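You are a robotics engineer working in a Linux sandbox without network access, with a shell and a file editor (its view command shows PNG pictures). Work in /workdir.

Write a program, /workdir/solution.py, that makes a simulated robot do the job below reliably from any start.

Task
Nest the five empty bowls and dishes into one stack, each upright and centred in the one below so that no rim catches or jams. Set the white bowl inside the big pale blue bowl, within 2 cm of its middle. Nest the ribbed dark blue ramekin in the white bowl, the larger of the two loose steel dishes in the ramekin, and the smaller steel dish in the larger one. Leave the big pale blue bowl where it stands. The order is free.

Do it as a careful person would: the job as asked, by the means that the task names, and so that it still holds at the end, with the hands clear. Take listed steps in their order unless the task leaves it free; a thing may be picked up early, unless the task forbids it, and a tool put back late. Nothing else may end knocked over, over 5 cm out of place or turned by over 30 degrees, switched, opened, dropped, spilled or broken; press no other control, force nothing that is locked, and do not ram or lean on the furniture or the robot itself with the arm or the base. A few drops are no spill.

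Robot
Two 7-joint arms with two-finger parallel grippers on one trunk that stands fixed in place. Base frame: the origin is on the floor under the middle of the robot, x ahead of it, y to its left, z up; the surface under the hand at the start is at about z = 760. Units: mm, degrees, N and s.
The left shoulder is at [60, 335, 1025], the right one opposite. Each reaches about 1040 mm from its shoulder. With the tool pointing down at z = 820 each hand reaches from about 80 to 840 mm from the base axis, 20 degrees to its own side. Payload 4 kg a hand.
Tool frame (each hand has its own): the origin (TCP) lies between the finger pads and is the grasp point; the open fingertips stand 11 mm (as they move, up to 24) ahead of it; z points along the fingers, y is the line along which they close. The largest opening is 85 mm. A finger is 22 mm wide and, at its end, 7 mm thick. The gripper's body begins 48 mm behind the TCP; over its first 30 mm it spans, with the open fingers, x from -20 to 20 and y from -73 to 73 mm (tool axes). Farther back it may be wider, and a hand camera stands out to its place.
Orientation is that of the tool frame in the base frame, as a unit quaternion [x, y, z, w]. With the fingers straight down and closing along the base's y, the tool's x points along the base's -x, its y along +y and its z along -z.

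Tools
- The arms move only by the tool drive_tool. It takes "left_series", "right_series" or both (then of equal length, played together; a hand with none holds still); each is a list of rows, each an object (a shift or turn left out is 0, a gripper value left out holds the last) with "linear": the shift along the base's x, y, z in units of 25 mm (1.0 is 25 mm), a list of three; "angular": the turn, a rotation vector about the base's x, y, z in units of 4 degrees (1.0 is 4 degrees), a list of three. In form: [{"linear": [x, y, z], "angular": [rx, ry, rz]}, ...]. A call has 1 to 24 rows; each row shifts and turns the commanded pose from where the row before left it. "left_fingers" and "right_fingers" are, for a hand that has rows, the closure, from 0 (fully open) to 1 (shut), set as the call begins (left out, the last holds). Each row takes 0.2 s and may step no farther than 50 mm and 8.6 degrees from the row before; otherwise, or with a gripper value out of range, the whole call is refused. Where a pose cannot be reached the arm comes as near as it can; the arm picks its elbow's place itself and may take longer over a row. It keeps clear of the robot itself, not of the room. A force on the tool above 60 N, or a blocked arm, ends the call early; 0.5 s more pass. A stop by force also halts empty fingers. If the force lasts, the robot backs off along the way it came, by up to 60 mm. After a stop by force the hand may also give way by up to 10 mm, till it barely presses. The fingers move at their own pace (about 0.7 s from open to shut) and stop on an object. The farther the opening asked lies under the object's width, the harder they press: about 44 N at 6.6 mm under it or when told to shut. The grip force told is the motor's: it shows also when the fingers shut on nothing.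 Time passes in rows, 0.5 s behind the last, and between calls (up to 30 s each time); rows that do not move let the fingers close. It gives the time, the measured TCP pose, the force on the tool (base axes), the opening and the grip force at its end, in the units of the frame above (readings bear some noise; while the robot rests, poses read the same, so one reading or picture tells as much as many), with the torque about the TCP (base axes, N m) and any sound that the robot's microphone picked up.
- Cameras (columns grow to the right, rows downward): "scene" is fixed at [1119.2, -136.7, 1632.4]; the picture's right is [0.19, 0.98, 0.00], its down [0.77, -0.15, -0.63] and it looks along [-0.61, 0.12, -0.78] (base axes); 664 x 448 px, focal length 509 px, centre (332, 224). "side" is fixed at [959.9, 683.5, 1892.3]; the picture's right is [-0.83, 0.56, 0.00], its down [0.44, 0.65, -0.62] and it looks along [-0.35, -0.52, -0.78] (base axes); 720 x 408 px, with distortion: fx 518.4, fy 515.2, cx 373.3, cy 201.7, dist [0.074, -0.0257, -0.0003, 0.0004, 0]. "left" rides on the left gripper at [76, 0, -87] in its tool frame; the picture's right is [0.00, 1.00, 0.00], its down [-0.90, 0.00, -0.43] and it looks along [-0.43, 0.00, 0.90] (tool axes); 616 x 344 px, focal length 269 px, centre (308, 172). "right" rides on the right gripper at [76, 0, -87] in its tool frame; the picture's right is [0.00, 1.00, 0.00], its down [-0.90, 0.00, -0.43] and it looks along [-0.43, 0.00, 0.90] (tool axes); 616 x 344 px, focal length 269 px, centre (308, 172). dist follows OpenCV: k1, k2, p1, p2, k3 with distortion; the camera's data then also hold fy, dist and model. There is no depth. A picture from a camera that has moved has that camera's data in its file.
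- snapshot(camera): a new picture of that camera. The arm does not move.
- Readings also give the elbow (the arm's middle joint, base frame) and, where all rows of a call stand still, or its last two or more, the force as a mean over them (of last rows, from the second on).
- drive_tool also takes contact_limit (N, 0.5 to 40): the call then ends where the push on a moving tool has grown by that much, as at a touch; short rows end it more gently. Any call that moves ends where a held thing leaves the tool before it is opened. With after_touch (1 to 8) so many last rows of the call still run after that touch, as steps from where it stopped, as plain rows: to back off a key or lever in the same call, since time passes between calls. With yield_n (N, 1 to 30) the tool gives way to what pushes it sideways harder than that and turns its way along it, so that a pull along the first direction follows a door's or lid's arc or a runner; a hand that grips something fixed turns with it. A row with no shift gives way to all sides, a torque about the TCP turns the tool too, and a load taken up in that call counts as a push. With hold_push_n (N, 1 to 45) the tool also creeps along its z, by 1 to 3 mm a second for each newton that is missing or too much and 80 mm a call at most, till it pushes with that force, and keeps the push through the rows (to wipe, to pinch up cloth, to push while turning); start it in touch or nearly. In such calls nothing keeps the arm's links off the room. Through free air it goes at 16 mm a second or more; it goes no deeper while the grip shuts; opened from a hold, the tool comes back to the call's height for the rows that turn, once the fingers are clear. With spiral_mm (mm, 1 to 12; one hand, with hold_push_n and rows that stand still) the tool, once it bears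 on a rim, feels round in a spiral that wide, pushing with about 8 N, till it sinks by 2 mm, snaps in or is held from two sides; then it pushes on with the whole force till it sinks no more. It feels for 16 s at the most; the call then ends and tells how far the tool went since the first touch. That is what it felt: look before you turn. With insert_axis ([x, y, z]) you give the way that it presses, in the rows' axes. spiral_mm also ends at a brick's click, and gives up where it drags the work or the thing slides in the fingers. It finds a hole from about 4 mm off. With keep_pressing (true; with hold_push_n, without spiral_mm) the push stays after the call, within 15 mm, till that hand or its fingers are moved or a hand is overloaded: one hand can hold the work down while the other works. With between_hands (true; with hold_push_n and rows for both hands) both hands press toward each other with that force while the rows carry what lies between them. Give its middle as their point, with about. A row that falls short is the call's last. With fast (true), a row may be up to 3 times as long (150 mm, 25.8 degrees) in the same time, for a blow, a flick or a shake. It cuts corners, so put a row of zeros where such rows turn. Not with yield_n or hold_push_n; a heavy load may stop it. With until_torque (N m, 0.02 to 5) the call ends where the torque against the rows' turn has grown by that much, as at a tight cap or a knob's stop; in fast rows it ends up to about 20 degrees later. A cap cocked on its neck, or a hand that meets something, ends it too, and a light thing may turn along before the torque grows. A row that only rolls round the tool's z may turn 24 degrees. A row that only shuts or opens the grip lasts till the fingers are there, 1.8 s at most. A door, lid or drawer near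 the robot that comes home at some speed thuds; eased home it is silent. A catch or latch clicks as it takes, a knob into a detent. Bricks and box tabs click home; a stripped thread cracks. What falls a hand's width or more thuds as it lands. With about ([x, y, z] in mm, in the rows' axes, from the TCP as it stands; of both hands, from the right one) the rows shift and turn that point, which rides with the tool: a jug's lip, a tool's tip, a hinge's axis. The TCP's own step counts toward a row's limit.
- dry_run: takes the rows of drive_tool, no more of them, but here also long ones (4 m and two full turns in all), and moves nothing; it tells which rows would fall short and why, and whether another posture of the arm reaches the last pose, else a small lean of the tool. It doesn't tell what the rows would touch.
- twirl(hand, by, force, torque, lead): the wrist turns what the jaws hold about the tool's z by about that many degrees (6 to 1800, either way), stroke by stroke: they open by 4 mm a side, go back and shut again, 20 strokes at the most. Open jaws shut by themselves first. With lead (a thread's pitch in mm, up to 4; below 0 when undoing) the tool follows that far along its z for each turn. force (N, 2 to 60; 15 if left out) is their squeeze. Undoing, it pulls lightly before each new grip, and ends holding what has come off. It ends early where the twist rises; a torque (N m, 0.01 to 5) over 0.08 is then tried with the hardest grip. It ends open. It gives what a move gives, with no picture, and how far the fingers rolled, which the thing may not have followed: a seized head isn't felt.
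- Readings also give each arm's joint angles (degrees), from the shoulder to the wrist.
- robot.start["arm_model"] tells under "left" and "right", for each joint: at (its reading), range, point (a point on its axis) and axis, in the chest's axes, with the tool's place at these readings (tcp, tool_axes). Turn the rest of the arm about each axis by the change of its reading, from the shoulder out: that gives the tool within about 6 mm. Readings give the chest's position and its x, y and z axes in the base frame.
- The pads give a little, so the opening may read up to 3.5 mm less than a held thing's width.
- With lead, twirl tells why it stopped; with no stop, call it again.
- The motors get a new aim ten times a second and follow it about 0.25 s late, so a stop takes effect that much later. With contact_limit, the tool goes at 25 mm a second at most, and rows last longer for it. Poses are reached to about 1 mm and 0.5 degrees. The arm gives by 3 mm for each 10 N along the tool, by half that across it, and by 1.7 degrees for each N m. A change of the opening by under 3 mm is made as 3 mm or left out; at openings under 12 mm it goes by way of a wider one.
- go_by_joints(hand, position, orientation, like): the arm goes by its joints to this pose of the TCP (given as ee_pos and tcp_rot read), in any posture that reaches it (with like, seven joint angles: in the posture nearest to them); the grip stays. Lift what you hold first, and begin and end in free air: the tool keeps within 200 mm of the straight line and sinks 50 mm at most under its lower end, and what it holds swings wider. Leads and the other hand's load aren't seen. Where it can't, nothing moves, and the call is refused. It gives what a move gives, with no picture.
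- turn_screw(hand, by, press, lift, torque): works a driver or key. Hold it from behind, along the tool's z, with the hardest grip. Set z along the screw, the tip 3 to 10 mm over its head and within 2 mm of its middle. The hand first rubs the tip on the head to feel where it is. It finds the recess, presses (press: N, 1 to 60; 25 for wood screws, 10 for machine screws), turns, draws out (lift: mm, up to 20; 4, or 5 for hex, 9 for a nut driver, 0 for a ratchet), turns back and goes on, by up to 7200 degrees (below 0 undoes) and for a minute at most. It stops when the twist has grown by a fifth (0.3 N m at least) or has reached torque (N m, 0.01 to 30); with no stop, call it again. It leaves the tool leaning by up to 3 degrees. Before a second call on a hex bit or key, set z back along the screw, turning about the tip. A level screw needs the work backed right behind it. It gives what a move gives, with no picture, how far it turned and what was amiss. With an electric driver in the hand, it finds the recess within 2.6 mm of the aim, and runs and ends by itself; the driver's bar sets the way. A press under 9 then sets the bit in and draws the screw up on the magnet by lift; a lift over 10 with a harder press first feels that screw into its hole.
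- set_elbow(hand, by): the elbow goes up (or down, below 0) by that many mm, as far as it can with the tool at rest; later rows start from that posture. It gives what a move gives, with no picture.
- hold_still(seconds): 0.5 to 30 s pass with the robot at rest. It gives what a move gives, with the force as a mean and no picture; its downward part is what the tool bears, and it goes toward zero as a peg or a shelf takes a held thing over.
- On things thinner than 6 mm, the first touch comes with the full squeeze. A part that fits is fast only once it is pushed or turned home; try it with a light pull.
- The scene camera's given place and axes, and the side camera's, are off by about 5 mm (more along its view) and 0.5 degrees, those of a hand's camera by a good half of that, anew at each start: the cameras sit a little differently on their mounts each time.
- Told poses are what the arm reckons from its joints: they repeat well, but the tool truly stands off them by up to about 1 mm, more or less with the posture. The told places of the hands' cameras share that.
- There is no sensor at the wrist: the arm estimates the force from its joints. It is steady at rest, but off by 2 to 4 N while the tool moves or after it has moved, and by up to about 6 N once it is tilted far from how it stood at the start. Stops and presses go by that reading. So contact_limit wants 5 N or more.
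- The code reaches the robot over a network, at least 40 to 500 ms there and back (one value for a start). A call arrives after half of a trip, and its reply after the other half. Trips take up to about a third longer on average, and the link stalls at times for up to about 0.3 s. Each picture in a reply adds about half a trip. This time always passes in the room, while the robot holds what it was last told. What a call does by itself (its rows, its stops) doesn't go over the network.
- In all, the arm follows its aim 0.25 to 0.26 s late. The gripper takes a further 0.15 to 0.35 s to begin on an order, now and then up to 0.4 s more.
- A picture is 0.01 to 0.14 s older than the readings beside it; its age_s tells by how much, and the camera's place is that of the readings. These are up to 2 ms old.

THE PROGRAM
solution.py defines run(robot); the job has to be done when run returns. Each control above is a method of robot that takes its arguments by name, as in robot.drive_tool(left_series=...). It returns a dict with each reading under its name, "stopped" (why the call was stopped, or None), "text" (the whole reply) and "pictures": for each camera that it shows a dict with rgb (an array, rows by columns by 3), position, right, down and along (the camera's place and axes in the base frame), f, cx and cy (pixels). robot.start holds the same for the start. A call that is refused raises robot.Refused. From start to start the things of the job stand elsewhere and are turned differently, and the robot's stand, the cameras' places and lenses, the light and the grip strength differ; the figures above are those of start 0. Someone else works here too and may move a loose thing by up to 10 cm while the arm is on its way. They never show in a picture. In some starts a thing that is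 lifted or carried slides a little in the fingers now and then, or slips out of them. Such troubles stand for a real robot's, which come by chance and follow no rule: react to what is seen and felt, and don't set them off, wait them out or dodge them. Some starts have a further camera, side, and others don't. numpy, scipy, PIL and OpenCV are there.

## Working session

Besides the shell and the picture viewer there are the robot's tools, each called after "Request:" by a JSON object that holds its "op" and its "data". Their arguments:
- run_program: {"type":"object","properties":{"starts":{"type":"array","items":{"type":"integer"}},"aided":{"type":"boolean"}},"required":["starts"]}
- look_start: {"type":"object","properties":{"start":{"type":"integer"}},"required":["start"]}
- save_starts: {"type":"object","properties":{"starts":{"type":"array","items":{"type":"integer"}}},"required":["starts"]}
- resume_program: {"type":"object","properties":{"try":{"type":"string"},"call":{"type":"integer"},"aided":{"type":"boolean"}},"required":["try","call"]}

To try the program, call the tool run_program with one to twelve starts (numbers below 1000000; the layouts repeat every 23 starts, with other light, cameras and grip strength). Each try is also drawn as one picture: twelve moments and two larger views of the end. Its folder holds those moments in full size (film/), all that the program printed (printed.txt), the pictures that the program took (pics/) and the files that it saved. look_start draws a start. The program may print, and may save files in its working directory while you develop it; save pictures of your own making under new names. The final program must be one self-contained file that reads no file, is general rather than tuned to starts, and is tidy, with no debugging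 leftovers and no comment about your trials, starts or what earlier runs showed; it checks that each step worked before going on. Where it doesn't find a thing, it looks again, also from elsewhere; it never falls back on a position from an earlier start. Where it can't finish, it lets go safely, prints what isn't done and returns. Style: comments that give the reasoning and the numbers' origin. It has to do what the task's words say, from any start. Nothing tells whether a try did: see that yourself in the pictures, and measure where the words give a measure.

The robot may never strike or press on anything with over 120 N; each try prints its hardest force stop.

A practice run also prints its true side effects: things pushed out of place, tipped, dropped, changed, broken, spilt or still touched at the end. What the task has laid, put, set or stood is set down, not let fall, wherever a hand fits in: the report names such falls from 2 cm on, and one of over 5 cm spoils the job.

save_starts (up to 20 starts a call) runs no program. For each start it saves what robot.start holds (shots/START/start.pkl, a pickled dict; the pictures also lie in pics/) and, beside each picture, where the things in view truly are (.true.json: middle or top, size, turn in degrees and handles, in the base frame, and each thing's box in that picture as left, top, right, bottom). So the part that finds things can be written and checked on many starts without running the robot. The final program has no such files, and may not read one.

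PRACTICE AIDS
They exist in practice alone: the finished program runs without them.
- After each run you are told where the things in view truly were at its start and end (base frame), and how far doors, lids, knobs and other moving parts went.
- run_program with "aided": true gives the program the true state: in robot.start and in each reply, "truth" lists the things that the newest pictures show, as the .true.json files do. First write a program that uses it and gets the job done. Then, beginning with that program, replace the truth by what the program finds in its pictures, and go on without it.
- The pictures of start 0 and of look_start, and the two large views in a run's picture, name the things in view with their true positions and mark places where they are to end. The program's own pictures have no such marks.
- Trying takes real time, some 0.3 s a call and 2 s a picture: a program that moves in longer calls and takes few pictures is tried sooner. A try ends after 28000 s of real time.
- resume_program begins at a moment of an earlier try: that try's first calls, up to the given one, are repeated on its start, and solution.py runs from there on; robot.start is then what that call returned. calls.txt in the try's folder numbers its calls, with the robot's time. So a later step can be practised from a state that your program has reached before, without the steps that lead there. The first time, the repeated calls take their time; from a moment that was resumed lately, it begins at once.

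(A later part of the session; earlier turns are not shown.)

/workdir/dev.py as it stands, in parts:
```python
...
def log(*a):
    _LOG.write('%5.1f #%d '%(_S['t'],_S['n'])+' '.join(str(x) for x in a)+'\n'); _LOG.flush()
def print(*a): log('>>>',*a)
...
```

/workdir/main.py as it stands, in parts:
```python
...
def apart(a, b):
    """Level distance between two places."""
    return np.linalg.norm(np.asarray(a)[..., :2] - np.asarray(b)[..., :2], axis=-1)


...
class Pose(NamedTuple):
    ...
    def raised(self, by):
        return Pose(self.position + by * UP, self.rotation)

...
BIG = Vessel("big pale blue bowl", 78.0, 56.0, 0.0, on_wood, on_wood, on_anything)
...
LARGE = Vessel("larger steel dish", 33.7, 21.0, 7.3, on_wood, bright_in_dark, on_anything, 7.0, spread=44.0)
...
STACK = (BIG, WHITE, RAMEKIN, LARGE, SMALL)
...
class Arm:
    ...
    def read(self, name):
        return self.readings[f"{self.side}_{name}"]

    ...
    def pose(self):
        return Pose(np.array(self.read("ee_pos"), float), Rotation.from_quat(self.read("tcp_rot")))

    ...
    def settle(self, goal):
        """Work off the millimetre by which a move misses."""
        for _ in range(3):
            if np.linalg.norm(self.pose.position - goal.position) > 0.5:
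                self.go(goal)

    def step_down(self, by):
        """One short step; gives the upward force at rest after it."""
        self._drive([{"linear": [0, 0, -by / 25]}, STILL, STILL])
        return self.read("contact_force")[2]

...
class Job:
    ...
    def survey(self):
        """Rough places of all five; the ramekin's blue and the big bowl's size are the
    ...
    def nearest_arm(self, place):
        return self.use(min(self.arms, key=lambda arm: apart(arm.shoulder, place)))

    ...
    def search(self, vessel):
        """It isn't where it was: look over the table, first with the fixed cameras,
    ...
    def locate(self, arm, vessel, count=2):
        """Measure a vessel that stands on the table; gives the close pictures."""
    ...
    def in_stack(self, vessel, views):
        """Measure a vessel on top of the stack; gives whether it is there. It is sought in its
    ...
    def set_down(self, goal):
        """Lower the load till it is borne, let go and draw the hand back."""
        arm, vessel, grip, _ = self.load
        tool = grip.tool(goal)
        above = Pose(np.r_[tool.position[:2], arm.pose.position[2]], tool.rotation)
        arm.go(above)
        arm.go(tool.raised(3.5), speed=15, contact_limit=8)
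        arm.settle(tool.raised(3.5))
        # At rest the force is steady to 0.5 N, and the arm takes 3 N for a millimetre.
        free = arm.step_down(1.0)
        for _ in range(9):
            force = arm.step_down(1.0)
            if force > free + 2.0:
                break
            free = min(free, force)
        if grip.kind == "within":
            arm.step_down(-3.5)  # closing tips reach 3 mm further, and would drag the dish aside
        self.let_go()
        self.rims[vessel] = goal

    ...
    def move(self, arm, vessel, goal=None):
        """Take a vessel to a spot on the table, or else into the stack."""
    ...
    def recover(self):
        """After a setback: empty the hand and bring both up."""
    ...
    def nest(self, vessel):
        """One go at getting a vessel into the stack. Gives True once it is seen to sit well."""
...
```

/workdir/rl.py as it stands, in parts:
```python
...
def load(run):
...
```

```bash
cd /workdir && for d in runs/023_*; do echo == $d; grep -E "set_fingers 0 " $d/log.txt | cut -c1-60; done; sed -n '/set_fingers 50.0/,$p' runs/023_start2376/log.txt | cut -c1-190 | head -70
```

```text
== runs/023_start2315
 43.4 #22 set_fingers 0 -> 6.3 g 41.9 F [1.1, -0.6, 0.9] z 8
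122.7 #66 set_fingers 0 -> 7.1 g 42.9 F [-0.4, 0.7, 1.9] z 8
== runs/023_start2321
 39.9 #19 set_fingers 0 -> 6.0 g 37.0 F [0.0, -3.0, -0.5] z 
120.8 #65 set_fingers 0 -> 6.8 g 38.1 F [-0.8, 0.1, 0.2] z 8
== runs/023_start2330
 48.4 #22 set_fingers 0 -> 5.9 g 35.5 F [2.1, 1.5, -1.1] z 8
136.9 #66 set_fingers 0 -> 6.7 g 35.2 F [0.9, 0.0, -0.6] z 8
== runs/023_start2344
 47.8 #21 set_fingers 0 -> 5.9 g 29.1 F [-0.8, -0.1, 0.6] z 
165.0 #84 set_fingers 0 -> 7.0 g 30.0 F [-2.3, 0.7, -0.4] z 
== runs/023_start2353
 44.1 #22 set_fingers 0 -> 6.1 g 20.5 F [-0.1, -0.6, 0.5] z 
126.3 #68 set_fingers 0 -> 7.2 g 20.5 F [-0.9, -0.4, 0.6] z 
== runs/023_start2376
 40.7 #19 set_fingers 0 -> 6.1 g 20.0 F [-0.4, -0.1, 2.1] z 
126.8 #67 set_fingers 0 -> 6.8 g 19.6 F [0.7, -1.6, -0.3] z 
259.5 #141 set_fingers 50.0 -> 51.7 g 0.0 F [-0.2, -0.3, 1.7] z 798.2 roll 175 stretch 626
261.6 #143    truth weighing dish -> [669.0, 220.0, 809.0] tilt 2
261.6 #143   find check_hold weighing dish pic 46 x1 scope 3 sup 0.81 c [668.5 220.4 817.2] tilt 0.8 err [-0.6  0.3 -2.3] ttilt 2
261.6 #143 check_hold within [ 0.2  0.1 17.5] [ 0.7  0.  -0. ]
264.3 #145    truth weighing dish -> [638.0, 110.0, 808.0] tilt 3
264.3 #145   find check_hold weighing dish pic 47 x1 scope 3 sup 0.81 c [638.  110.2 816.7] tilt 1.9 err [ 0.3  0.4 -1.8] ttilt 3
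264.3 #145 check_hold within [ 0.1  0.  16.9] [-0.8 -0.5  0. ]
267.9 #147    truth weighing dish -> [597.0, -38.0, 866.0] tilt 3
267.9 #147   find check_hold weighing dish pic 48 x1 scope 3 sup 0.73 c [597.2 -37.5 875.3] tilt 1.1 err [ 0.4  0.4 -1.2] ttilt 3
267.9 #147 check_hold within [-0.  -0.1 16.5] [ 0. -1. -0.]
267.9 #147   find follow_stack wash bowl pic 48 x1 scope 5 sup 0.92 c [596.9 -35.7 816. ] tilt 0.0 err [ 0.9  0.3 -0. ] ttilt 0
275.4 #150 settle [ 0.2 -0.2  0.3]
276.7 #151 step_down z 840.5 F [-0.3, -0.1, 1.1] w 51.7
278.0 #152 step_down z 839.3 F [-0.7, 0.3, 0.3] w 51.7
279.2 #153 step_down z 838.1 F [-0.3, 0.4, -0.2] w 51.7
280.6 #154 step_down z 838.2 F [0.1, 0.4, -0.1] w 51.7
281.8 #155 step_down z 837.5 F [0.4, 0.4, 1.1] w 52.0
283.1 #156 step_down z 837.1 F [0.4, 0.6, 1.6] w 52.4
284.3 #157 step_down z 836.8 F [0.9, 1.2, 3.1] w 52.7
285.6 #158 step_down z 838.3 F [-0.5, 0.3, -0.3] w 52.0
287.9 #159 set_fingers 14 -> 13.9 g 0.1 F [-1.2, 0.4, 0.0] z 838.4 roll 244 stretch 666
292.9 #163    truth weighing dish -> [593.0, -33.0, 811.0] tilt 1
292.9 #163   find spot_on_table wash bowl pic 49 x1 scope 135 sup 0.90 c [596.9 -35.  816. ] tilt 0.0 err [ 0.9  1.  -0. ] ttilt 0
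304.4 #169   find spot_on_table wash bowl pic 52 x3 scope 12 sup 0.89 c [596.8 -35.7 816. ] tilt 0.0 err [ 0.8  0.3 -0. ] ttilt 0
304.4 #169 spot_on_table left mount [-0.4 -5.5  2. ]
304.4 #169   find in_stack weighing dish pic 52 x3 scope 12 sup 0.59 c [594.8 -33.8 822.7] tilt 2.1 err [ 1.6 -0.6  1.2] ttilt 1
304.4 #169 >>> The larger steel dish sits in the ramekin.
312.8 #172   find spot_on_table wash bowl pic 53 x1 scope 135 sup 0.84 c [596.4 -36.  816. ] tilt 0.0 err [ 0.4 -0.   0. ] ttilt 0
324.1 #178   find spot_on_table wash bowl pic 56 x3 scope 12 sup 0.84 c [596.  -35.8 816. ] tilt 0.0 err [-0.   0.2 -0. ] ttilt 0
324.1 #178 spot_on_table right mount [-0.8 -0.5 -1. ]
324.1 #178   find in_stack weighing dish pic 56 x3 scope 12 sup 0.55 c [593.9 -34.1 823.2] tilt 2.0 err [ 0.6 -0.9  1.7] ttilt 1
327.2 #180   find spot_on_table small weighing dish pic 57 x1 scope 135 sup 0.57 c [ 719.9 -198.8  777. ] tilt 0.0 err [-0.1  1.2  0.5] ttilt 0
334.2 #184   find spot_on_table small weighing dish pic 59 x2 scope 12 sup 0.70 c [ 720.5 -199.6  777. ] tilt 0.0 err [0.5 0.4 0.5] ttilt 0
334.2 #184 spot_on_table right mount [-0.8 -0.5 -1. ]
338.0 #186   find pick_up small weighing dish pic 60 x1 scope 5 sup 0.62 c [ 721.  -199.4  777. ] tilt 0.0 err [1.  0.6 0.5] ttilt 0
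344.5 #190 settle [ 0.  -0.1  0.4]
346.4 #191 set_fingers 38.0 -> 39.1 g 0.0 F [1.2, -0.1, -1.6] z 796.1 roll 183 stretch 678
348.4 #193    truth small weighing dish -> [721.0, -200.0, 805.0] tilt 1
348.4 #193   find check_hold small weighing dish pic 61 x1 scope 3 sup 0.71 c [ 721.1 -199.7  812.6] tilt 2.3 err [-0.2  0.2 -0.9] ttilt 1
348.4 #193 check_hold within [ 0.9 -0.2 19. ] [0.2 2.4 0. ]
350.6 #195    truth small weighing dish -> [686.0, -154.0, 805.0] tilt 2
350.6 #195   find check_hold small weighing dish pic 62 x1 scope 3 sup 0.73 c [ 685.9 -153.9  812.8] tilt 0.2 err [-0.1  0.1 -0.7] ttilt 2
350.6 #195 check_hold within [ 1.  -0.4 19.2] [ 0.   2.6 -0. ]
354.1 #197    truth small weighing dish -> [594.0, -35.0, 863.0] tilt 2
354.1 #197   find check_hold small weighing dish pic 63 x1 scope 3 sup 0.60 c [594.2 -34.9 870.8] tilt 0.6 err [ 0.1  0.1 -0.7] ttilt 2
354.1 #197 check_hold within [ 1.1 -0.7 19. ] [-0.6  2.7 -0. ]
354.1 #197   find follow_stack wash bowl pic 63 x1 scope 5 sup 0.88 c [595.8 -35.9 816. ] tilt 0.0 err [-0.2  0.1 -0. ] ttilt 0
359.9 #199 settle [ 0.1  0.1 -0.2]
361.2 #200 step_down z 842.5 F [1.1, -0.3, -0.1] w 39.1
362.5 #201 step_down z 841.6 F [0.8, -0.4, 0.4] w 39.1
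363.7 #202 step_down z 840.3 F [1.0, -0.3, 0.6] w 39.1
365.0 #203 step_down z 840.1 F [1.1, -0.2, 2.3] w 39.4
366.3 #204 step_down z 843.2 F [0.5, -0.4, -1.0] w 39.1
368.3 #205 set_fingers 14 -> 14.3 g 0.1 F [0.5, -0.7, -1.2] z 843.2 roll 180 stretch 610
373.3 #209    truth small weighing dish -> [593.0, -34.0, 813.0] tilt 1
373.3 #209   find spot_on_table wash bowl pic 64 x1 scope 135 sup 0.91 c [596.2 -35.5 816. ] tilt 0.0 err [ 0.2  0.5 -0. ] ttilt 0
386.5 #215   find spot_on_table wash bowl pic 67 x3 scope 12 sup 0.85 c [596.  -35.7 816. ] tilt 0.0 err [ 0.   0.3 -0. ] ttilt 0
386.5 #215 spot_on_table right mount [-0.8 -0.5 -1. ]
386.5 #215   find in_stack small weighing dish pic 67 x3 scope 12 sup 0.70 c [594.  -34.3 823.5] tilt 2.3 err [ 0.7 -0.3  2. ] ttilt 1
386.5 #215 >>> The smaller steel dish sits in the larger steel dish.
390.7 #216 >>> All five are nested.
390.7 #216 END {'rice bowl': ([596.0, -37.0, 790.0], 0), 'ramekin': ([595.0, -37.0, 816.0], 1), 'weighing dish': ([593.0, -33.0, 811.0], 1), 'small weighing dish': ([593.0, -34.0, 813.0], 1)
```

```bash
cd /workdir && cp main.py clean_v7.py && cp main.py solution.py && diff clean_v6.py solution.py; awk 'length>120' solution.py | wc -l; python3 -m py_compile solution.py && echo ok
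```

```text
574c574,575
<         # Across the outside, to fetch a far dish; the tips stay 5 mm over the table.
---
>         # Across the outside, to fetch a far dish; the tips stay 5 mm over the table. The pads
>         # meet only the lip, so they get the full squeeze, which begins 6.6 mm under its width.
580c581
<             yield Grip("across", offset, rotation, min(width + 18, 85), width - 5, width + 12, cost=40 + 2 * pitch)
---
>             yield Grip("across", offset, rotation, min(width + 18, 85), width - 8, width + 12, cost=40 + 2 * pitch)
0
ok
```

Request:
{"op": "run_program", "data": {"starts": [4600,4601,4602,4603,4604,4605,4606,4607,4608,4609,4610,4611]}}

```text
start 4600: the program ran to its end; ended at 367 s after 184 calls; force stops 0; side effects: none; picture: runs/024_start4600/film.png
truly, at the start (base frame, mm): rice bowl middle [545.0, 153.0, 783.0], turned -11.0 degrees; wash bowl top [573.0, -69.0, 767.0], turned 153.0 degrees; ramekin middle [593.0, -398.0, 783.0], turned -64.0 degrees; weighing dish middle [684.0, 335.0, 771.0], turned -124.0 degrees; small weighing dish middle [682.0, -241.0, 768.0], turned -134.0 degrees; wash bowl middle [573.0, -69.0, 788.0], turned 153.0 degrees
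truly, at the end (base frame, mm): rice bowl middle [572.0, -69.0, 790.0], turned -5.0 degrees; wash bowl top [573.0, -69.0, 767.0], turned 153.0 degrees; ramekin middle [572.0, -69.0, 816.0], turned -19.0 degrees; weighing dish middle [571.0, -69.0, 811.0], turned -154.0 degrees; small weighing dish middle [572.0, -70.0, 813.0], turned -119.0 degrees
truly, parts that move: tare key slides from 0 (shut) to 1 (open) mm: -0 at the start, -0 to -0 on the way, -0 at the end; mode key slides from 0 (shut) to 1 (open) mm: -0 at the start, -0 to -0 on the way, -0 at the end; power key slides from 0 (shut) to 1 (open) mm: -0 at the start, -0 to -0 on the way, -0 at the end; tester slider slides from 0 (shut) to 20 (open) mm: 0 at the start, 0 to 0 on the way, 0 at the end; left work table drawer slides from 0 (shut) to 661 (open) mm: 0 at the start, 0 to 0 on the way, 0 at the end; case hook turns from 0 (shut) to 70 (open) degrees: 0 at the start, 0 to 0 on the way, 0 at the end; weight case lid turns from 0 (shut) to 92 (open) degrees: -0 at the start, -0 to -0 on the way, -0 at the end; tester needle turns from -44 (shut) to 46 (open) degrees: -44 at the start, -44 to -44 on the way, -44 at the end
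The white bowl sits in the big pale blue bowl.
The ramekin sits in the white bowl.
The larger steel dish sits in the ramekin.
The smaller steel dish sits in the larger steel dish.
All five are nested.

start 4601: the program ran to its end; ended at 352 s after 182 calls; force stops 0; side effects: none; picture: runs/024_start4601/film.png
truly, at the start (base frame, mm): rice bowl middle [664.0, 110.0, 783.0], turned -166.0 degrees; wash bowl top [623.0, -52.0, 767.0], turned 84.0 degrees; ramekin middle [630.0, -434.0, 783.0], turned -22.0 degrees; weighing dish middle [643.0, 433.0, 771.0], turned 20.0 degrees; small weighing dish middle [720.0, -212.0, 768.0], turned -170.0 degrees; wash bowl middle [623.0, -52.0, 788.0], turned 84.0 degrees
truly, at the end (base frame, mm): rice bowl middle [623.0, -52.0, 790.0], turned 177.0 degrees; wash bowl top [623.0, -52.0, 767.0], turned 84.0 degrees; ramekin middle [623.0, -53.0, 816.0], turned 24.0 degrees; weighing dish middle [624.0, -53.0, 811.0], turned -12.0 degrees; small weighing dish middle [624.0, -52.0, 813.0], turned -153.0 degrees
truly, parts that move: tare key slides from 0 (shut) to 1 (open) mm: -0 at the start, -0 to -0 on the way, -0 at the end; mode key slides from 0 (shut) to 1 (open) mm: -0 at the start, -0 to -0 on the way, -0 at the end; power key slides from 0 (shut) to 1 (open) mm: -0 at the start, -0 to -0 on the way, -0 at the end; tester slider slides from 0 (shut) to 20 (open) mm: 0 at the start, 0 to 0 on the way, 0 at the end; left work table drawer slides from 0 (shut) to 661 (open) mm: 0 at the start, 0 to 0 on the way, 0 at the end; case hook turns from 0 (shut) to 70 (open) degrees: 0 at the start, 0 to 0 on the way, 0 at the end; weight case lid turns from 0 (shut) to 92 (open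) degrees: -0 at the start, -0 to -0 on the way, -0 at the end; tester needle turns from -44 (shut) to 46 (open) degrees: -44 at the start, -44 to -44 on the way, -44 at the end
The white bowl sits in the big pale blue bowl.
The ramekin sits in the white bowl.
The larger steel dish sits in the ramekin.
The smaller steel dish sits in the larger steel dish.
All five are nested.

start 4602: the program ran to its end; ended at 315 s after 185 calls; force stops 0; side effects: none; picture: runs/024_start4602/film.png
truly, at the start (base frame, mm): rice bowl middle [629.0, 165.0, 783.0], turned 23.0 degrees; wash bowl top [560.0, -24.0, 767.0], turned 176.0 degrees; ramekin middle [568.0, -421.0, 783.0], turned -12.0 degrees; weighing dish middle [726.0, 358.0, 771.0], turned 168.0 degrees; small weighing dish middle [671.0, -314.0, 768.0], turned 177.0 degrees; wash bowl middle [560.0, -24.0, 788.0], turned 176.0 degrees
truly, at the end (base frame, mm): rice bowl middle [560.0, -25.0, 790.0], turned 8.0 degrees; wash bowl top [560.0, -24.0, 767.0], turned 176.0 degrees; ramekin middle [560.0, -25.0, 816.0], turned 33.0 degrees; weighing dish middle [561.0, -25.0, 811.0], turned 137.0 degrees; small weighing dish middle [561.0, -24.0, 813.0], turned -152.0 degrees
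truly, parts that move: tare key slides from 0 (shut) to 1 (open) mm: -0 at the start, -0 to -0 on the way, -0 at the end; mode key slides from 0 (shut) to 1 (open) mm: -0 at the start, -0 to -0 on the way, -0 at the end; power key slides from 0 (shut) to 1 (open) mm: -0 at the start, -0 to -0 on the way, -0 at the end; tester slider slides from 0 (shut) to 20 (open) mm: 0 at the start, 0 to 0 on the way, 0 at the end; left work table drawer slides from 0 (shut) to 661 (open) mm: 0 at the start, 0 to 0 on the way, 0 at the end; weight case lid turns from 0 (shut) to 92 (open) degrees: -0 at the start, -0 to -0 on the way, -0 at the end; case hook turns from 0 (shut) to 70 (open) degrees: 0 at the start, 0 to 0 on the way, 0 at the end; tester needle turns from -44 (shut) to 46 (open) degrees: -44 at the start, -44 to -44 on the way, -44 at the end
The white bowl sits in the big pale blue bowl.
The ramekin sits in the white bowl.
The larger steel dish sits in the ramekin.
The smaller steel dish sits in the larger steel dish.
All five are nested.

start 4603: the program ran to its end; ended at 377 s after 206 calls; force stops 0; side effects: none; picture: runs/024_start4603/film.png
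truly, at the start (base frame, mm): rice bowl middle [593.0, 166.0, 783.0], turned -153.0 degrees; wash bowl top [650.0, 0.0, 767.0], turned -90.0 degrees; ramekin middle [700.0, -281.0, 783.0], turned 171.0 degrees; weighing dish middle [680.0, 303.0, 771.0], turned 22.0 degrees; small weighing dish middle [545.0, -145.0, 768.0], turned -71.0 degrees; wash bowl middle [650.0, 0.0, 788.0], turned -90.0 degrees
truly, at the end (base frame, mm): rice bowl middle [651.0, -2.0, 790.0], turned -159.0 degrees; wash bowl top [650.0, 0.0, 767.0], turned -90.0 degrees; ramekin middle [651.0, -2.0, 815.0], turned -115.0 degrees; weighing dish middle [651.0, -3.0, 811.0], turned -9.0 degrees; small weighing dish middle [651.0, -2.0, 812.0], turned -69.0 degrees
truly, parts that move: tester slider slides from 0 (shut) to 20 (open) mm: 0 at the start, 0 to 0 on the way, 0 at the end; tare key slides from 0 (shut) to 1 (open) mm: -0 at the start, -0 to -0 on the way, -0 at the end; mode key slides from 0 (shut) to 1 (open) mm: -0 at the start, -0 to -0 on the way, -0 at the end; power key slides from 0 (shut) to 1 (open) mm: -0 at the start, -0 to -0 on the way, -0 at the end; right work table drawer slides from 0 (shut) to 661 (open) mm: 0 at the start, 0 to 0 on the way, 0 at the end; left work table drawer slides from 0 (shut) to 661 (open) mm: 0 at the start, 0 to 0 on the way, 0 at the end; case hook turns from 0 (shut) to 70 (open) degrees: 0 at the start, 0 to 0 on the way, 0 at the end; weight case lid turns from 0 (shut) to 92 (open) degrees: -0 at the start, -0 to -0 on the way, -0 at the end
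The white bowl sits in the big pale blue bowl.
The ramekin sits in the white bowl.
The larger steel dish sits in the ramekin.
Setback with the smaller steel dish: the smaller steel dish has been moved.
The smaller steel dish sits in the larger steel dish.
All five are nested.

start 4604: the program ran to its end; ended at 319 s after 180 calls; force stops 0; side effects: none; picture: runs/024_start4604/film.png
truly, at the start (base frame, mm): rice bowl middle [607.0, 198.0, 783.0], turned -140.0 degrees; wash bowl top [566.0, 19.0, 767.0], turned -86.0 degrees; ramekin middle [611.0, -172.0, 783.0], turned 132.0 degrees; weighing dish middle [698.0, 335.0, 771.0], turned -127.0 degrees; small weighing dish middle [682.0, -337.0, 768.0], turned 70.0 degrees; wash bowl middle [566.0, 19.0, 788.0], turned -86.0 degrees
truly, at the end (base frame, mm): rice bowl middle [564.0, 20.0, 790.0], turned -154.0 degrees; wash bowl top [566.0, 19.0, 767.0], turned -86.0 degrees; ramekin middle [564.0, 20.0, 815.0], turned 163.0 degrees; weighing dish middle [564.0, 19.0, 811.0], turned -157.0 degrees; small weighing dish middle [564.0, 19.0, 813.0], turned 98.0 degrees
truly, parts that move: power key slides from 0 (shut) to 1 (open) mm: -0 at the start, -0 to -0 on the way, -0 at the end; tare key slides from 0 (shut) to 1 (open) mm: -0 at the start, -0 to -0 on the way, -0 at the end; mode key slides from 0 (shut) to 1 (open) mm: -0 at the start, -0 to -0 on the way, -0 at the end; tester slider slides from 0 (shut) to 20 (open) mm: 0 at the start, 0 to 0 on the way, 0 at the end; left work table drawer slides from 0 (shut) to 661 (open) mm: 0 at the start, 0 to 0 on the way, 0 at the end; right work table drawer slides from 0 (shut) to 661 (open) mm: 0 at the start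, 0 to 0 on the way, 0 at the end; case hook turns from 0 (shut) to 70 (open) degrees: 0 at the start, 0 to 0 on the way, 0 at the end; weight case lid turns from 0 (shut) to 92 (open) degrees: -0 at the start, -0 to -0 on the way, -0 at the end
The white bowl sits in the big pale blue bowl.
The ramekin sits in the white bowl.
The larger steel dish sits in the ramekin.
The smaller steel dish sits in the larger steel dish.
All five are nested.

start 4605: the program ran to its end; ended at 327 s after 185 calls; force stops 0; side effects: none; picture: runs/024_start4605/film.png
truly, at the start (base frame, mm): rice bowl middle [571.0, 207.0, 783.0], turned 90.0 degrees; wash bowl top [632.0, -49.0, 767.0], turned -126.0 degrees; ramekin middle [658.0, -222.0, 783.0], turned 82.0 degrees; weighing dish middle [676.0, 386.0, 771.0], turned -103.0 degrees; small weighing dish middle [616.0, -387.0, 768.0], turned -111.0 degrees; wash bowl middle [632.0, -49.0, 788.0], turned -126.0 degrees; tester slider middle [794.0, -387.0, 777.0], slid to 0.0 (shut 0.0, open 20.0)
truly, at the end (base frame, mm): rice bowl middle [632.0, -50.0, 790.0], turned 75.0 degrees; wash bowl top [632.0, -49.0, 767.0], turned -126.0 degrees; ramekin middle [632.0, -50.0, 815.0], turned 98.0 degrees; weighing dish middle [633.0, -49.0, 811.0], turned -133.0 degrees; small weighing dish middle [633.0, -49.0, 813.0], turned -84.0 degrees
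truly, parts that move: tester slider slides from 0 (shut) to 20 (open) mm: 0 at the start, 0 to 0 on the way, 0 at the end; tare key slides from 0 (shut) to 1 (open) mm: -0 at the start, -0 to -0 on the way, -0 at the end; mode key slides from 0 (shut) to 1 (open) mm: -0 at the start, -0 to -0 on the way, -0 at the end; power key slides from 0 (shut) to 1 (open) mm: -0 at the start, -0 to -0 on the way, -0 at the end; case hook turns from 0 (shut) to 70 (open) degrees: 0 at the start, 0 to 0 on the way, 0 at the end; weight case lid turns from 0 (shut) to 92 (open) degrees: -0 at the start, -0 to -0 on the way, -0 at the end; tester needle turns from -44 (shut) to 46 (open) degrees: -44 at the start, -44 to -44 on the way, -44 at the end
The white bowl sits in the big pale blue bowl.
The ramekin sits in the white bowl.
The larger steel dish sits in the ramekin.
The smaller steel dish sits in the larger steel dish.
All five are nested.

start 4606: the program ran to its end; ended at 353 s after 186 calls; force stops 0; side effects: none; picture: runs/024_start4606/film.png
truly, at the start (base frame, mm): rice bowl middle [552.0, 338.0, 783.0], turned -144.0 degrees; wash bowl top [595.0, 117.0, 767.0], turned -128.0 degrees; ramekin middle [578.0, -402.0, 783.0], turned 138.0 degrees; weighing dish middle [732.0, 367.0, 771.0], turned 17.0 degrees; small weighing dish middle [660.0, -236.0, 768.0], turned -169.0 degrees; wash bowl middle [595.0, 117.0, 788.0], turned -128.0 degrees
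truly, at the end (base frame, mm): rice bowl middle [595.0, 117.0, 790.0], turned -163.0 degrees; wash bowl top [595.0, 117.0, 767.0], turned -128.0 degrees; ramekin middle [595.0, 117.0, 816.0], turned 109.0 degrees; weighing dish middle [595.0, 116.0, 811.0], turned -12.0 degrees; small weighing dish middle [595.0, 116.0, 813.0], turned -137.0 degrees
truly, parts that move: left work table drawer slides from 0 (shut) to 661 (open) mm: 0 at the start, 0 to 0 on the way, 0 at the end; tare key slides from 0 (shut) to 1 (open) mm: -0 at the start, -0 to -0 on the way, -0 at the end; mode key slides from 0 (shut) to 1 (open) mm: -0 at the start, -0 to -0 on the way, -0 at the end; power key slides from 0 (shut) to 1 (open) mm: -0 at the start, -0 to -0 on the way, -0 at the end; tester slider slides from 0 (shut) to 20 (open) mm: 0 at the start, 0 to 0 on the way, 0 at the end; case hook turns from 0 (shut) to 70 (open) degrees: 0 at the start, 0 to 0 on the way, 0 at the end; weight case lid turns from 0 (shut) to 92 (open) degrees: -0 at the start, -0 to -0 on the way, -0 at the end; tester needle turns from -44 (shut) to 46 (open) degrees: -44 at the start, -44 to -44 on the way, -44 at the end
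The white bowl sits in the big pale blue bowl.
The ramekin sits in the white bowl.
The larger steel dish sits in the ramekin.
The smaller steel dish sits in the larger steel dish.
All five are nested.

start 4607: the program ran to its end; ended at 378 s after 209 calls; force stops 0; side effects: none; picture: runs/024_start4607/film.png
truly, at the start (base frame, mm): rice bowl middle [660.0, 217.0, 783.0], turned -83.0 degrees; wash bowl top [596.0, -36.0, 767.0], turned -70.0 degrees; ramekin middle [596.0, -496.0, 783.0], turned -84.0 degrees; weighing dish middle [809.0, 255.0, 771.0], turned -57.0 degrees; small weighing dish middle [720.0, -200.0, 768.0], turned -90.0 degrees; wash bowl middle [596.0, -36.0, 788.0], turned -70.0 degrees
truly, at the end (base frame, mm): rice bowl middle [598.0, -36.0, 790.0], turned -89.0 degrees; wash bowl top [596.0, -36.0, 767.0], turned -70.0 degrees; ramekin middle [598.0, -36.0, 815.0], turned -40.0 degrees; weighing dish middle [600.0, -36.0, 811.0], turned -87.0 degrees; small weighing dish middle [601.0, -36.0, 813.0], turned -76.0 degrees
truly, parts that move: tare key slides from 0 (shut) to 1 (open) mm: -0 at the start, -0 to -0 on the way, -0 at the end; mode key slides from 0 (shut) to 1 (open) mm: -0 at the start, -0 to -0 on the way, -0 at the end; power key slides from 0 (shut) to 1 (open) mm: -0 at the start, -0 to -0 on the way, -0 at the end; tester slider slides from 0 (shut) to 20 (open) mm: 0 at the start, 0 to 0 on the way, 0 at the end; left work table drawer slides from 0 (shut) to 661 (open) mm: 0 at the start, 0 to 0 on the way, 0 at the end; case hook turns from 0 (shut) to 70 (open) degrees: 0 at the start, 0 to 0 on the way, 0 at the end; weight case lid turns from 0 (shut) to 92 (open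) degrees: -0 at the start, -0 to -0 on the way, -0 at the end
The white bowl sits in the big pale blue bowl.
The ramekin sits in the white bowl.
The larger steel dish sits in the ramekin.
The smaller steel dish sits in the larger steel dish.
All five are nested.

start 4608: the program ran to its end; ended at 332 s after 189 calls; force stops 0; side effects: none; picture: runs/024_start4608/film.png
truly, at the start (base frame, mm): rice bowl middle [572.0, 321.0, 783.0], turned -106.0 degrees; wash bowl top [534.0, -106.0, 767.0], turned 100.0 degrees; ramekin middle [489.0, -380.0, 783.0], turned -81.0 degrees; weighing dish middle [705.0, 420.0, 771.0], turned -168.0 degrees; small weighing dish middle [670.0, -200.0, 768.0], turned -90.0 degrees; wash bowl middle [534.0, -106.0, 788.0], turned 100.0 degrees; tester slider middle [744.0, -387.0, 777.0], slid to 0.0 (shut 0.0, open 20.0); calibration weight middle [846.0, -179.0, 795.0], turned -74.0 degrees; battery tester middle [766.0, -420.0, 770.0], turned -90.0 degrees
truly, at the end (base frame, mm): rice bowl middle [534.0, -106.0, 790.0], turned -135.0 degrees; wash bowl top [534.0, -106.0, 767.0], turned 100.0 degrees; ramekin middle [534.0, -105.0, 815.0], turned -51.0 degrees; weighing dish middle [535.0, -105.0, 810.0], turned 147.0 degrees; small weighing dish middle [535.0, -105.0, 812.0], turned -73.0 degrees; tester slider middle [744.0, -387.0, 777.0], slid to 0.0 (shut 0.0, open 20.0); beaker middle [770.0, 615.0, 795.0], turned -90.0 degrees
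truly, parts that move: tester slider slides from 0 (shut) to 20 (open) mm: 0 at the start, 0 to 0 on the way, 0 at the end; tare key slides from 0 (shut) to 1 (open) mm: -0 at the start, -0 to -0 on the way, -0 at the end; mode key slides from 0 (shut) to 1 (open) mm: -0 at the start, -0 to -0 on the way, -0 at the end; power key slides from 0 (shut) to 1 (open) mm: -0 at the start, -0 to -0 on the way, -0 at the end; case hook turns from 0 (shut) to 70 (open) degrees: 0 at the start, 0 to 0 on the way, 0 at the end; right balance pan turns from 0 (shut) to 8 (open) degrees: 0 at the start, 0 to 0 on the way, 0 at the end; balance beam turns from 0 (shut) to 6 (open) degrees: -0 at the start, -0 to -0 on the way, -0 at the end; weight case lid turns from 0 (shut) to 92 (open) degrees: -0 at the start, -0 to -0 on the way, -0 at the end
The white bowl sits in the big pale blue bowl.
The ramekin sits in the white bowl.
The larger steel dish sits in the ramekin.
The smaller steel dish sits in the larger steel dish.
All five are nested.

start 4609: the program ran to its end; ended at 427 s after 223 calls; force stops 0; side effects: none; picture: runs/024_start4609/film.png
truly, at the start (base frame, mm): rice bowl middle [606.0, 117.0, 783.0], turned -73.0 degrees; wash bowl top [605.0, -115.0, 767.0], turned 89.0 degrees; ramekin middle [707.0, -265.0, 783.0], turned 166.0 degrees; weighing dish middle [575.0, 257.0, 771.0], turned 9.0 degrees; small weighing dish middle [574.0, -424.0, 768.0], turned -77.0 degrees; wash bowl middle [605.0, -115.0, 788.0], turned 89.0 degrees
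truly, at the end (base frame, mm): rice bowl middle [604.0, -113.0, 790.0], turned -72.0 degrees; ramekin middle [605.0, -113.0, 816.0], turned -165.0 degrees; weighing dish middle [603.0, -113.0, 811.0], turned -21.0 degrees; small weighing dish middle [603.0, -114.0, 813.0], turned -46.0 degrees
truly, parts that move: tester slider slides from 0 (shut) to 20 (open) mm: 0 at the start, 0 to 0 on the way, 0 at the end; tare key slides from 0 (shut) to 1 (open) mm: -0 at the start, -0 to -0 on the way, -0 at the end; mode key slides from 0 (shut) to 1 (open) mm: -0 at the start, -0 to -0 on the way, -0 at the end; power key slides from 0 (shut) to 1 (open) mm: -0 at the start, -0 to -0 on the way, -0 at the end; left work table drawer slides from 0 (shut) to 661 (open) mm: 0 at the start, 0 to 0 on the way, 0 at the end; weight case lid turns from 0 (shut) to 92 (open) degrees: -0 at the start, -0 to -0 on the way, -0 at the end; case hook turns from 0 (shut) to 70 (open) degrees: 0 at the start, 0 to 0 on the way, 0 at the end; tester needle turns from -44 (shut) to 46 (open) degrees: -44 at the start, -44 to -44 on the way, -44 at the end
The white bowl sits in the big pale blue bowl.
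The ramekin sits in the white bowl.
The larger steel dish sits in the ramekin.
The smaller steel dish sits in the larger steel dish.
All five are nested.

start 4610: the program ran to its end; ended at 337 s after 182 calls; force stops 0; side effects: none; picture: runs/024_start4610/film.png
truly, at the start (base frame, mm): rice bowl middle [610.0, 172.0, 783.0], turned 53.0 degrees; wash bowl top [563.0, -134.0, 767.0], turned -103.0 degrees; ramekin middle [630.0, -406.0, 783.0], turned -7.0 degrees; weighing dish middle [607.0, 342.0, 771.0], turned -48.0 degrees; small weighing dish middle [619.0, -287.0, 768.0], turned -2.0 degrees; wash bowl middle [563.0, -134.0, 788.0], turned -103.0 degrees; tester slider middle [744.0, -387.0, 777.0], slid to 0.0 (shut 0.0, open 20.0); calibration weight middle [846.0, -179.0, 795.0], turned -74.0 degrees; battery tester middle [766.0, -420.0, 770.0], turned -90.0 degrees; pocket scale middle [830.0, -50.0, 773.0], turned -90.0 degrees
truly, at the end (base frame, mm): rice bowl middle [563.0, -135.0, 790.0], turned 23.0 degrees; wash bowl top [563.0, -134.0, 767.0], turned -103.0 degrees; ramekin middle [562.0, -136.0, 816.0], turned 21.0 degrees; weighing dish middle [567.0, -137.0, 811.0], turned 26.0 degrees; small weighing dish middle [567.0, -138.0, 813.0], turned 13.0 degrees; tester slider middle [744.0, -387.0, 777.0], slid to 0.0 (shut 0.0, open 20.0)
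truly, parts that move: tester slider slides from 0 (shut) to 20 (open) mm: 0 at the start, 0 to 0 on the way, 0 at the end; tare key slides from 0 (shut) to 1 (open) mm: -0 at the start, -0 to -0 on the way, -0 at the end; mode key slides from 0 (shut) to 1 (open) mm: -0 at the start, -0 to -0 on the way, -0 at the end; power key slides from 0 (shut) to 1 (open) mm: -0 at the start, -0 to -0 on the way, -0 at the end; case hook turns from 0 (shut) to 70 (open) degrees: 0 at the start, 0 to 0 on the way, 0 at the end; weight case lid turns from 0 (shut) to 92 (open) degrees: -0 at the start, -0 to -0 on the way, -0 at the end; tester needle turns from -44 (shut) to 46 (open) degrees: -44 at the start, -44 to -44 on the way, -44 at the end
The white bowl sits in the big pale blue bowl.
The ramekin sits in the white bowl.
The larger steel dish sits in the ramekin.
The smaller steel dish sits in the larger steel dish.
All five are nested.

start 4611: the program ran to its end; ended at 362 s after 191 calls; force stops 0; side effects: none; picture: runs/024_start4611/film.png
truly, at the start (base frame, mm): rice bowl middle [567.0, 121.0, 783.0], turned -40.0 degrees; wash bowl top [563.0, -65.0, 767.0], turned -94.0 degrees; ramekin middle [712.0, -371.0, 783.0], turned -3.0 degrees; weighing dish middle [729.0, 233.0, 771.0], turned -159.0 degrees; small weighing dish middle [579.0, -281.0, 768.0], turned -73.0 degrees; wash bowl middle [563.0, -65.0, 788.0], turned -94.0 degrees
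truly, at the end (base frame, mm): rice bowl middle [564.0, -66.0, 790.0], turned -40.0 degrees; wash bowl top [563.0, -65.0, 767.0], turned -94.0 degrees; ramekin middle [564.0, -66.0, 815.0], turned 28.0 degrees; weighing dish middle [564.0, -67.0, 811.0], turned 171.0 degrees; small weighing dish middle [563.0, -68.0, 813.0], turned -57.0 degrees
truly, parts that move: tare key slides from 0 (shut) to 1 (open) mm: -0 at the start, -0 to -0 on the way, -0 at the end; mode key slides from 0 (shut) to 1 (open) mm: -0 at the start, -0 to -0 on the way, -0 at the end; power key slides from 0 (shut) to 1 (open) mm: -0 at the start, -0 to -0 on the way, -0 at the end; tester slider slides from 0 (shut) to 20 (open) mm: 0 at the start, 0 to 0 on the way, 0 at the end; left work table drawer slides from 0 (shut) to 661 (open) mm: 0 at the start, 0 to 0 on the way, 0 at the end; case hook turns from 0 (shut) to 70 (open) degrees: 0 at the start, 0 to 0 on the way, 0 at the end; weight case lid turns from 0 (shut) to 92 (open) degrees: -0 at the start, -0 to -0 on the way, -0 at the end; right work table drawer slides from 0 (shut) to 661 (open) mm: 0 at the start, 0 to 0 on the way, 0 at the end
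The white bowl sits in the big pale blue bowl.
The ramekin sits in the white bowl.
The larger steel dish sits in the ramekin.
The smaller steel dish sits in the larger steel dish.
All five are nested.
```

```bash
cd /workdir; cat > rel.py <<'E'
import glob,re,sys,numpy as np
for f in sorted(glob.glob('runs/01[3-9]*/log.txt')+glob.glob('runs/0[2-9]*/log.txt')):
    if len(sys.argv)>1 and not any(a in f for a in sys.argv[1:]): continue
    L=open(f).read().splitlines()
    for i,l in enumerate(L):
        if 'set_fingers 14 ' in l:
            steps=[];j=i-1
            while 'step_down' in L[j] or 'force' in L[j]:
                m=re.search(r'z ([\d.]+) F \[(.*)\] w ([\d.]+)',L[j])
                if m: steps.insert(0,(float(m[1]),[float(x) for x in m[2].split(',')],float(m[3])))
                j-=1
            if len(steps)<2: continue
            name='small weighing dish' if steps[0][2]<45 else 'weighing dish'
            pat=re.compile(r'truth '+name+r' -> \[(.*)\] tilt (\d+)')
            b=[pat.search(x) for x in L[:i] if pat.search(x)][-1]; a=[pat.search(x) for x in L[i:] if pat.search(x)]
            if not a: continue
            a=a[0]; pb=np.array(eval(b[1]));pa=np.array(eval(a[1]))
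            roll=re.search(r'roll (\d+)',l)[1]
            print(f[5:-8].ljust(14),name[0],'d %.1f'%np.linalg.norm((pa-pb)[:2]),(pa-pb)[:2],'tilt',b[2],'w %.1f %.1f %.1f'%(steps[0][2],steps[-2][2],steps[-1][2]),'z %.1f %.1f'%(steps[-2][0],steps[-1][0]),'Fz %.1f'%steps[-2][1][2],'n',len(steps),'roll',roll)
E
python3 rel.py | sort -k2,2 -k4,4n | cut -c1-130
```

```text
014_start1     s d 1.0 [1. 0.] tilt 0 w 38.7 39.3 38.7 z 840.2 843.2 Fz 1.8 n 4 roll 183
014_start9     s d 1.0 [1. 0.] tilt 2 w 38.5 38.8 38.5 z 840.8 843.4 Fz 2.1 n 6 roll 173
015_start2     s d 1.0 [ 0. -1.] tilt 1 w 39.2 39.7 39.7 z 838.7 840.8 Fz 2.8 n 7 roll 178
016_start2     s d 1.0 [0. 1.] tilt 1 w 39.2 39.2 39.2 z 839.7 842.5 Fz 1.2 n 5 roll 177
020_start3     s d 1.0 [0. 1.] tilt 9 w 38.8 38.8 38.8 z 841.4 844.3 Fz 1.5 n 6 roll 165
015_start0     s d 1.4 [-1.  1.] tilt 2 w 38.8 38.8 38.8 z 840.2 842.9 Fz 2.2 n 6 roll 182
015_start6     s d 1.4 [-1. -1.] tilt 1 w 39.4 39.4 39.4 z 839.0 841.7 Fz 4.0 n 7 roll 185
016_start4     s d 1.4 [-1.  1.] tilt 2 w 39.2 39.2 39.2 z 838.9 841.5 Fz 4.1 n 6 roll 174
015_start2     w d 0.0 [0. 0.] tilt 1 w 50.8 51.3 50.8 z 837.5 839.8 Fz 2.7 n 6 roll 185
020_start3     w d 0.0 [0. 0.] tilt 8 w 50.7 50.7 50.3 z 839.2 841.4 Fz 3.1 n 5 roll 194
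014_start9     w d 1.0 [0. 1.] tilt 1 w 51.2 51.2 51.2 z 796.4 798.6 Fz 2.6 n 5 roll 177
015_start0     w d 1.0 [-1.  0.] tilt 2 w 51.1 51.7 51.1 z 837.4 840.2 Fz 3.1 n 6 roll 188
015_start6     w d 1.0 [ 0. -1.] tilt 2 w 50.7 51.1 50.7 z 837.5 839.9 Fz 3.3 n 6 roll 172
016_start2     w d 1.0 [0. 1.] tilt 2 w 50.8 51.3 50.8 z 837.5 840.0 Fz 2.7 n 7 roll 185
016_start4     w d 1.0 [0. 1.] tilt 2 w 51.2 51.2 51.2 z 837.5 839.4 Fz 1.4 n 7 roll 181
014_start1     w d 4.2 [3. 3.] tilt 2 w 50.7 51.3 50.7 z 837.2 839.0 Fz 3.2 n 7 roll 184
013_start38    s d 0.0 [0. 0.] tilt 2 w 38.8 38.8 38.8 z 838.9 840.6 Fz 6.1 n 5 roll 95
013_start44    s d 0.0 [0. 0.] tilt 2 w 38.8 39.2 38.8 z 839.3 841.1 Fz 3.4 n 7 roll 183
014_start10    s d 0.0 [0. 0.] tilt 2 w 39.1 39.1 39.1 z 840.3 844.0 Fz 3.7 n 5 roll 218
020_start13    s d 0.0 [0. 0.] tilt 5 w 39.7 39.7 39.1 z 841.4 843.4 Fz 4.5 n 4 roll 192
020_start15    s d 0.0 [0. 0.] tilt 10 w 39.2 39.5 39.2 z 841.3 843.8 Fz 1.1 n 7 roll 169
013_start21    s d 1.0 [ 0. -1.] tilt 1 w 39.7 40.0 35.6 z 794.3 796.6 Fz 2.4 n 6 roll 183
013_start30    s d 1.0 [-1.  0.] tilt 1 w 39.1 39.1 39.1 z 839.7 842.6 Fz 2.6 n 6 roll 181
013_start44    s d 1.0 [1. 0.] tilt 2 w 38.8 38.8 38.8 z 795.0 797.9 Fz -1.0 n 6 roll 183
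013_start21    s d 1.4 [1. 1.] tilt 2 w 38.9 38.9 38.9 z 839.0 841.9 Fz 2.5 n 7 roll 183
013_start37    s d 1.4 [-1. -1.] tilt 1 w 39.4 39.4 39.4 z 838.9 841.9 Fz 3.4 n 5 roll 176
020_start22    s d 1.4 [-1. -1.] tilt 7 w 39.3 39.3 38.8 z 840.7 842.7 Fz 3.1 n 7 roll 165
013_start21    w d 1.0 [-1.  0.] tilt 2 w 51.6 52.1 51.6 z 836.8 839.6 Fz 2.2 n 7 roll 183
013_start30    w d 1.0 [-1.  0.] tilt 1 w 50.9 50.9 50.9 z 836.9 839.8 Fz 2.5 n 5 roll 289
013_start37    w d 1.0 [-1.  0.] tilt 2 w 50.7 51.1 50.7 z 837.5 840.1 Fz 1.8 n 6 roll 179
013_start38    w d 1.0 [ 0. -1.] tilt 2 w 51.7 51.7 51.7 z 837.1 839.5 Fz 4.3 n 6 roll 185
013_start44    w d 1.0 [ 0. -1.] tilt 3 w 51.2 51.6 51.2 z 837.4 839.8 Fz 2.7 n 6 roll 184
014_start10    w d 1.0 [0. 1.] tilt 1 w 50.8 51.1 50.8 z 837.7 840.6 Fz -0.4 n 5 roll 178
020_start13    w d 1.0 [1. 0.] tilt 8 w 50.8 51.3 50.8 z 839.2 841.5 Fz 3.8 n 7 roll 176
020_start15    w d 1.0 [0. 1.] tilt 7 w 50.8 50.8 50.8 z 840.0 843.5 Fz 0.0 n 5 roll 169
020_start22    w d 1.0 [0. 1.] tilt 7 w 50.8 50.8 50.8 z 839.3 842.1 Fz 2.3 n 6 roll 179
019_start113   s d 0.0 [0. 0.] tilt 2 w 39.2 39.5 39.2 z 838.6 840.8 Fz 3.2 n 6 roll 184
019_start122   s d 0.0 [0. 0.] tilt 1 w 39.1 39.1 39.1 z 839.3 842.0 Fz 3.3 n 5 roll 180
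019_start113   s d 1.0 [1. 0.] tilt 1 w 38.8 39.2 38.8 z 794.4 796.4 Fz 2.1 n 5 roll 183
019_start115   s d 1.0 [ 0. -1.] tilt 2 w 39.2 39.2 39.2 z 840.2 842.1 Fz 1.5 n 6 roll 182
019_start117   s d 1.4 [ 1. -1.] tilt 1 w 39.2 39.6 39.2 z 840.3 843.0 Fz 2.3 n 5 roll 178
019_start117   w d 0.0 [0. 0.] tilt 1 w 50.8 51.1 50.8 z 838.6 841.3 Fz 2.6 n 5 roll 186
019_start115   w d 1.0 [-1.  0.] tilt 2 w 51.3 51.3 51.3 z 838.8 841.1 Fz 2.1 n 6 roll 188
019_start122   w d 1.0 [-1.  0.] tilt 1 w 51.6 51.9 51.6 z 836.7 838.8 Fz 4.1 n 6 roll 184
019_start113   w d 1.4 [-1. -1.] tilt 3 w 51.4 51.1 50.8 z 836.6 839.6 Fz 3.7 n 6 roll 183
023_start2321  s d 0.0 [0. 0.] tilt 1 w 38.7 38.7 38.7 z 838.8 841.8 Fz 1.0 n 6 roll 168
023_start2344  s d 0.0 [0. 0.] tilt 1 w 38.2 38.6 38.2 z 839.7 841.8 Fz 1.5 n 7 roll 183
023_start2315  s d 1.0 [ 0. -1.] tilt 1 w 38.9 38.9 38.4 z 839.8 842.7 Fz 3.5 n 5 roll 155
023_start2330  s d 1.0 [ 0. -1.] tilt 1 w 39.2 39.6 39.2 z 839.2 841.8 Fz 0.7 n 6 roll 180
023_start2344  s d 1.0 [ 0. -1.] tilt 2 w 38.2 38.6 38.6 z 794.7 797.4 Fz 4.0 n 6 roll 181
023_start2353  s d 1.0 [1. 0.] tilt 3 w 40.1 40.1 40.1 z 839.9 842.6 Fz 3.7 n 6 roll 181
023_start2321  s d 1.4 [ 1. -1.] tilt 1 w 39.3 39.3 38.7 z 793.7 795.3 Fz 4.5 n 6 roll 182
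023_start2376  s d 1.4 [-1.  1.] tilt 2 w 39.1 39.4 39.1 z 840.1 843.2 Fz 2.3 n 5 roll 180
022_start2307  s d 2.2 [-1.  2.] tilt 2 w 38.9 39.1 38.9 z 838.6 840.8 Fz 3.4 n 7 roll 180
022_start2307  w d 1.0 [-1.  0.] tilt 2 w 50.8 51.3 50.8 z 836.8 839.3 Fz 3.8 n 6 roll 184
023_start2321  w d 1.0 [1. 0.] tilt 2 w 51.6 51.6 51.6 z 839.1 842.7 Fz -0.7 n 3 roll 183
023_start2353  w d 1.0 [ 0. -1.] tilt 1 w 51.1 51.7 51.1 z 836.9 839.9 Fz 2.7 n 4 roll 184
023_start2315  w d 1.4 [-1. -1.] tilt 1 w 51.7 51.7 51.7 z 837.3 840.4 Fz 1.9 n 5 roll 169
023_start2344  w d 1.4 [-1. -1.] tilt 2 w 51.1 51.1 51.1 z 838.1 840.9 Fz 2.2 n 5 roll 183
023_start2330  w d 2.2 [2. 1.] tilt 1 w 50.3 50.7 50.3 z 838.5 841.3 Fz 0.9 n 6 roll 170
023_start2376  w d 6.4 [-4.  5.] tilt 3 w 51.7 52.7 52.0 z 836.8 838.3 Fz 3.1 n 8 roll 244
```

```bash
cd /workdir && python3 - <<'E'
s=open('main.py').read()
old="""            arm.step_down(-3.5)  # closing tips reach 3 mm further, and would drag the dish aside
"""
new="""            arm.settle(arm.pose.raised(3.5))  # closing tips reach that much further, and would drag the dish
"""
assert s.count(old)==1
open('main.py','w').write(s.replace(old,new))
E
cat > exp_rel.py <<'E'

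# ======================= RELEASE EXPERIMENT (practice only) =======================
_RISE=[3.5]; _B={}
_lg=Job.let_go
def _l(s):
    _B['before']=np.array(_S['truth']['weighing dish']['centre']); _B['z']=s.load[0].pose.position[2]; _B['w']=s.load[0].read('width'); _lg(s)
Job.let_go=_l
def _work(self):
    self.survey()
    for v in STACK[1:4]:
        for _ in range(5):
            try:
                if self.nest(v): break
            except Setback as e: print(e); self.recover()
        self.nested.append(v)
    self.nested.pop()
    arm=self.nearest_arm(self.rims[BIG].centre)
    self.in_stack(LARGE,self.locate(arm,BIG,3))
    for k in range(20):
        _RISE[0]=[1.0,3.5][k%2]
        try:
            self.move(arm,LARGE)
            self.in_stack(LARGE,self.locate(arm,BIG,2))
            T=_S['truth']; a=np.array(T['weighing dish']['centre'])
            log('REL rise',_RISE[0],'shift %.1f'%apart(a,_B['before']),'off %.1f'%apart(a,T['ramekin']['centre']),'z %.1f'%_B['z'],'w',_B['w'],'dz',a[2],'tilt',T['weighing dish']['tilt'])
        except Setback as e:
            print('Setback',e); self.recover(); self.in_stack(LARGE,self.locate(arm,BIG,3))
Job.work=_work
E
sed 's/arm.settle(arm.pose.raised(3.5))/arm.settle(arm.pose.raised(_RISE[0]))/' main.py | cat - dev.py exp_rel.py > solution.py; grep -c "_RISE" solution.py
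```

```text
4
```

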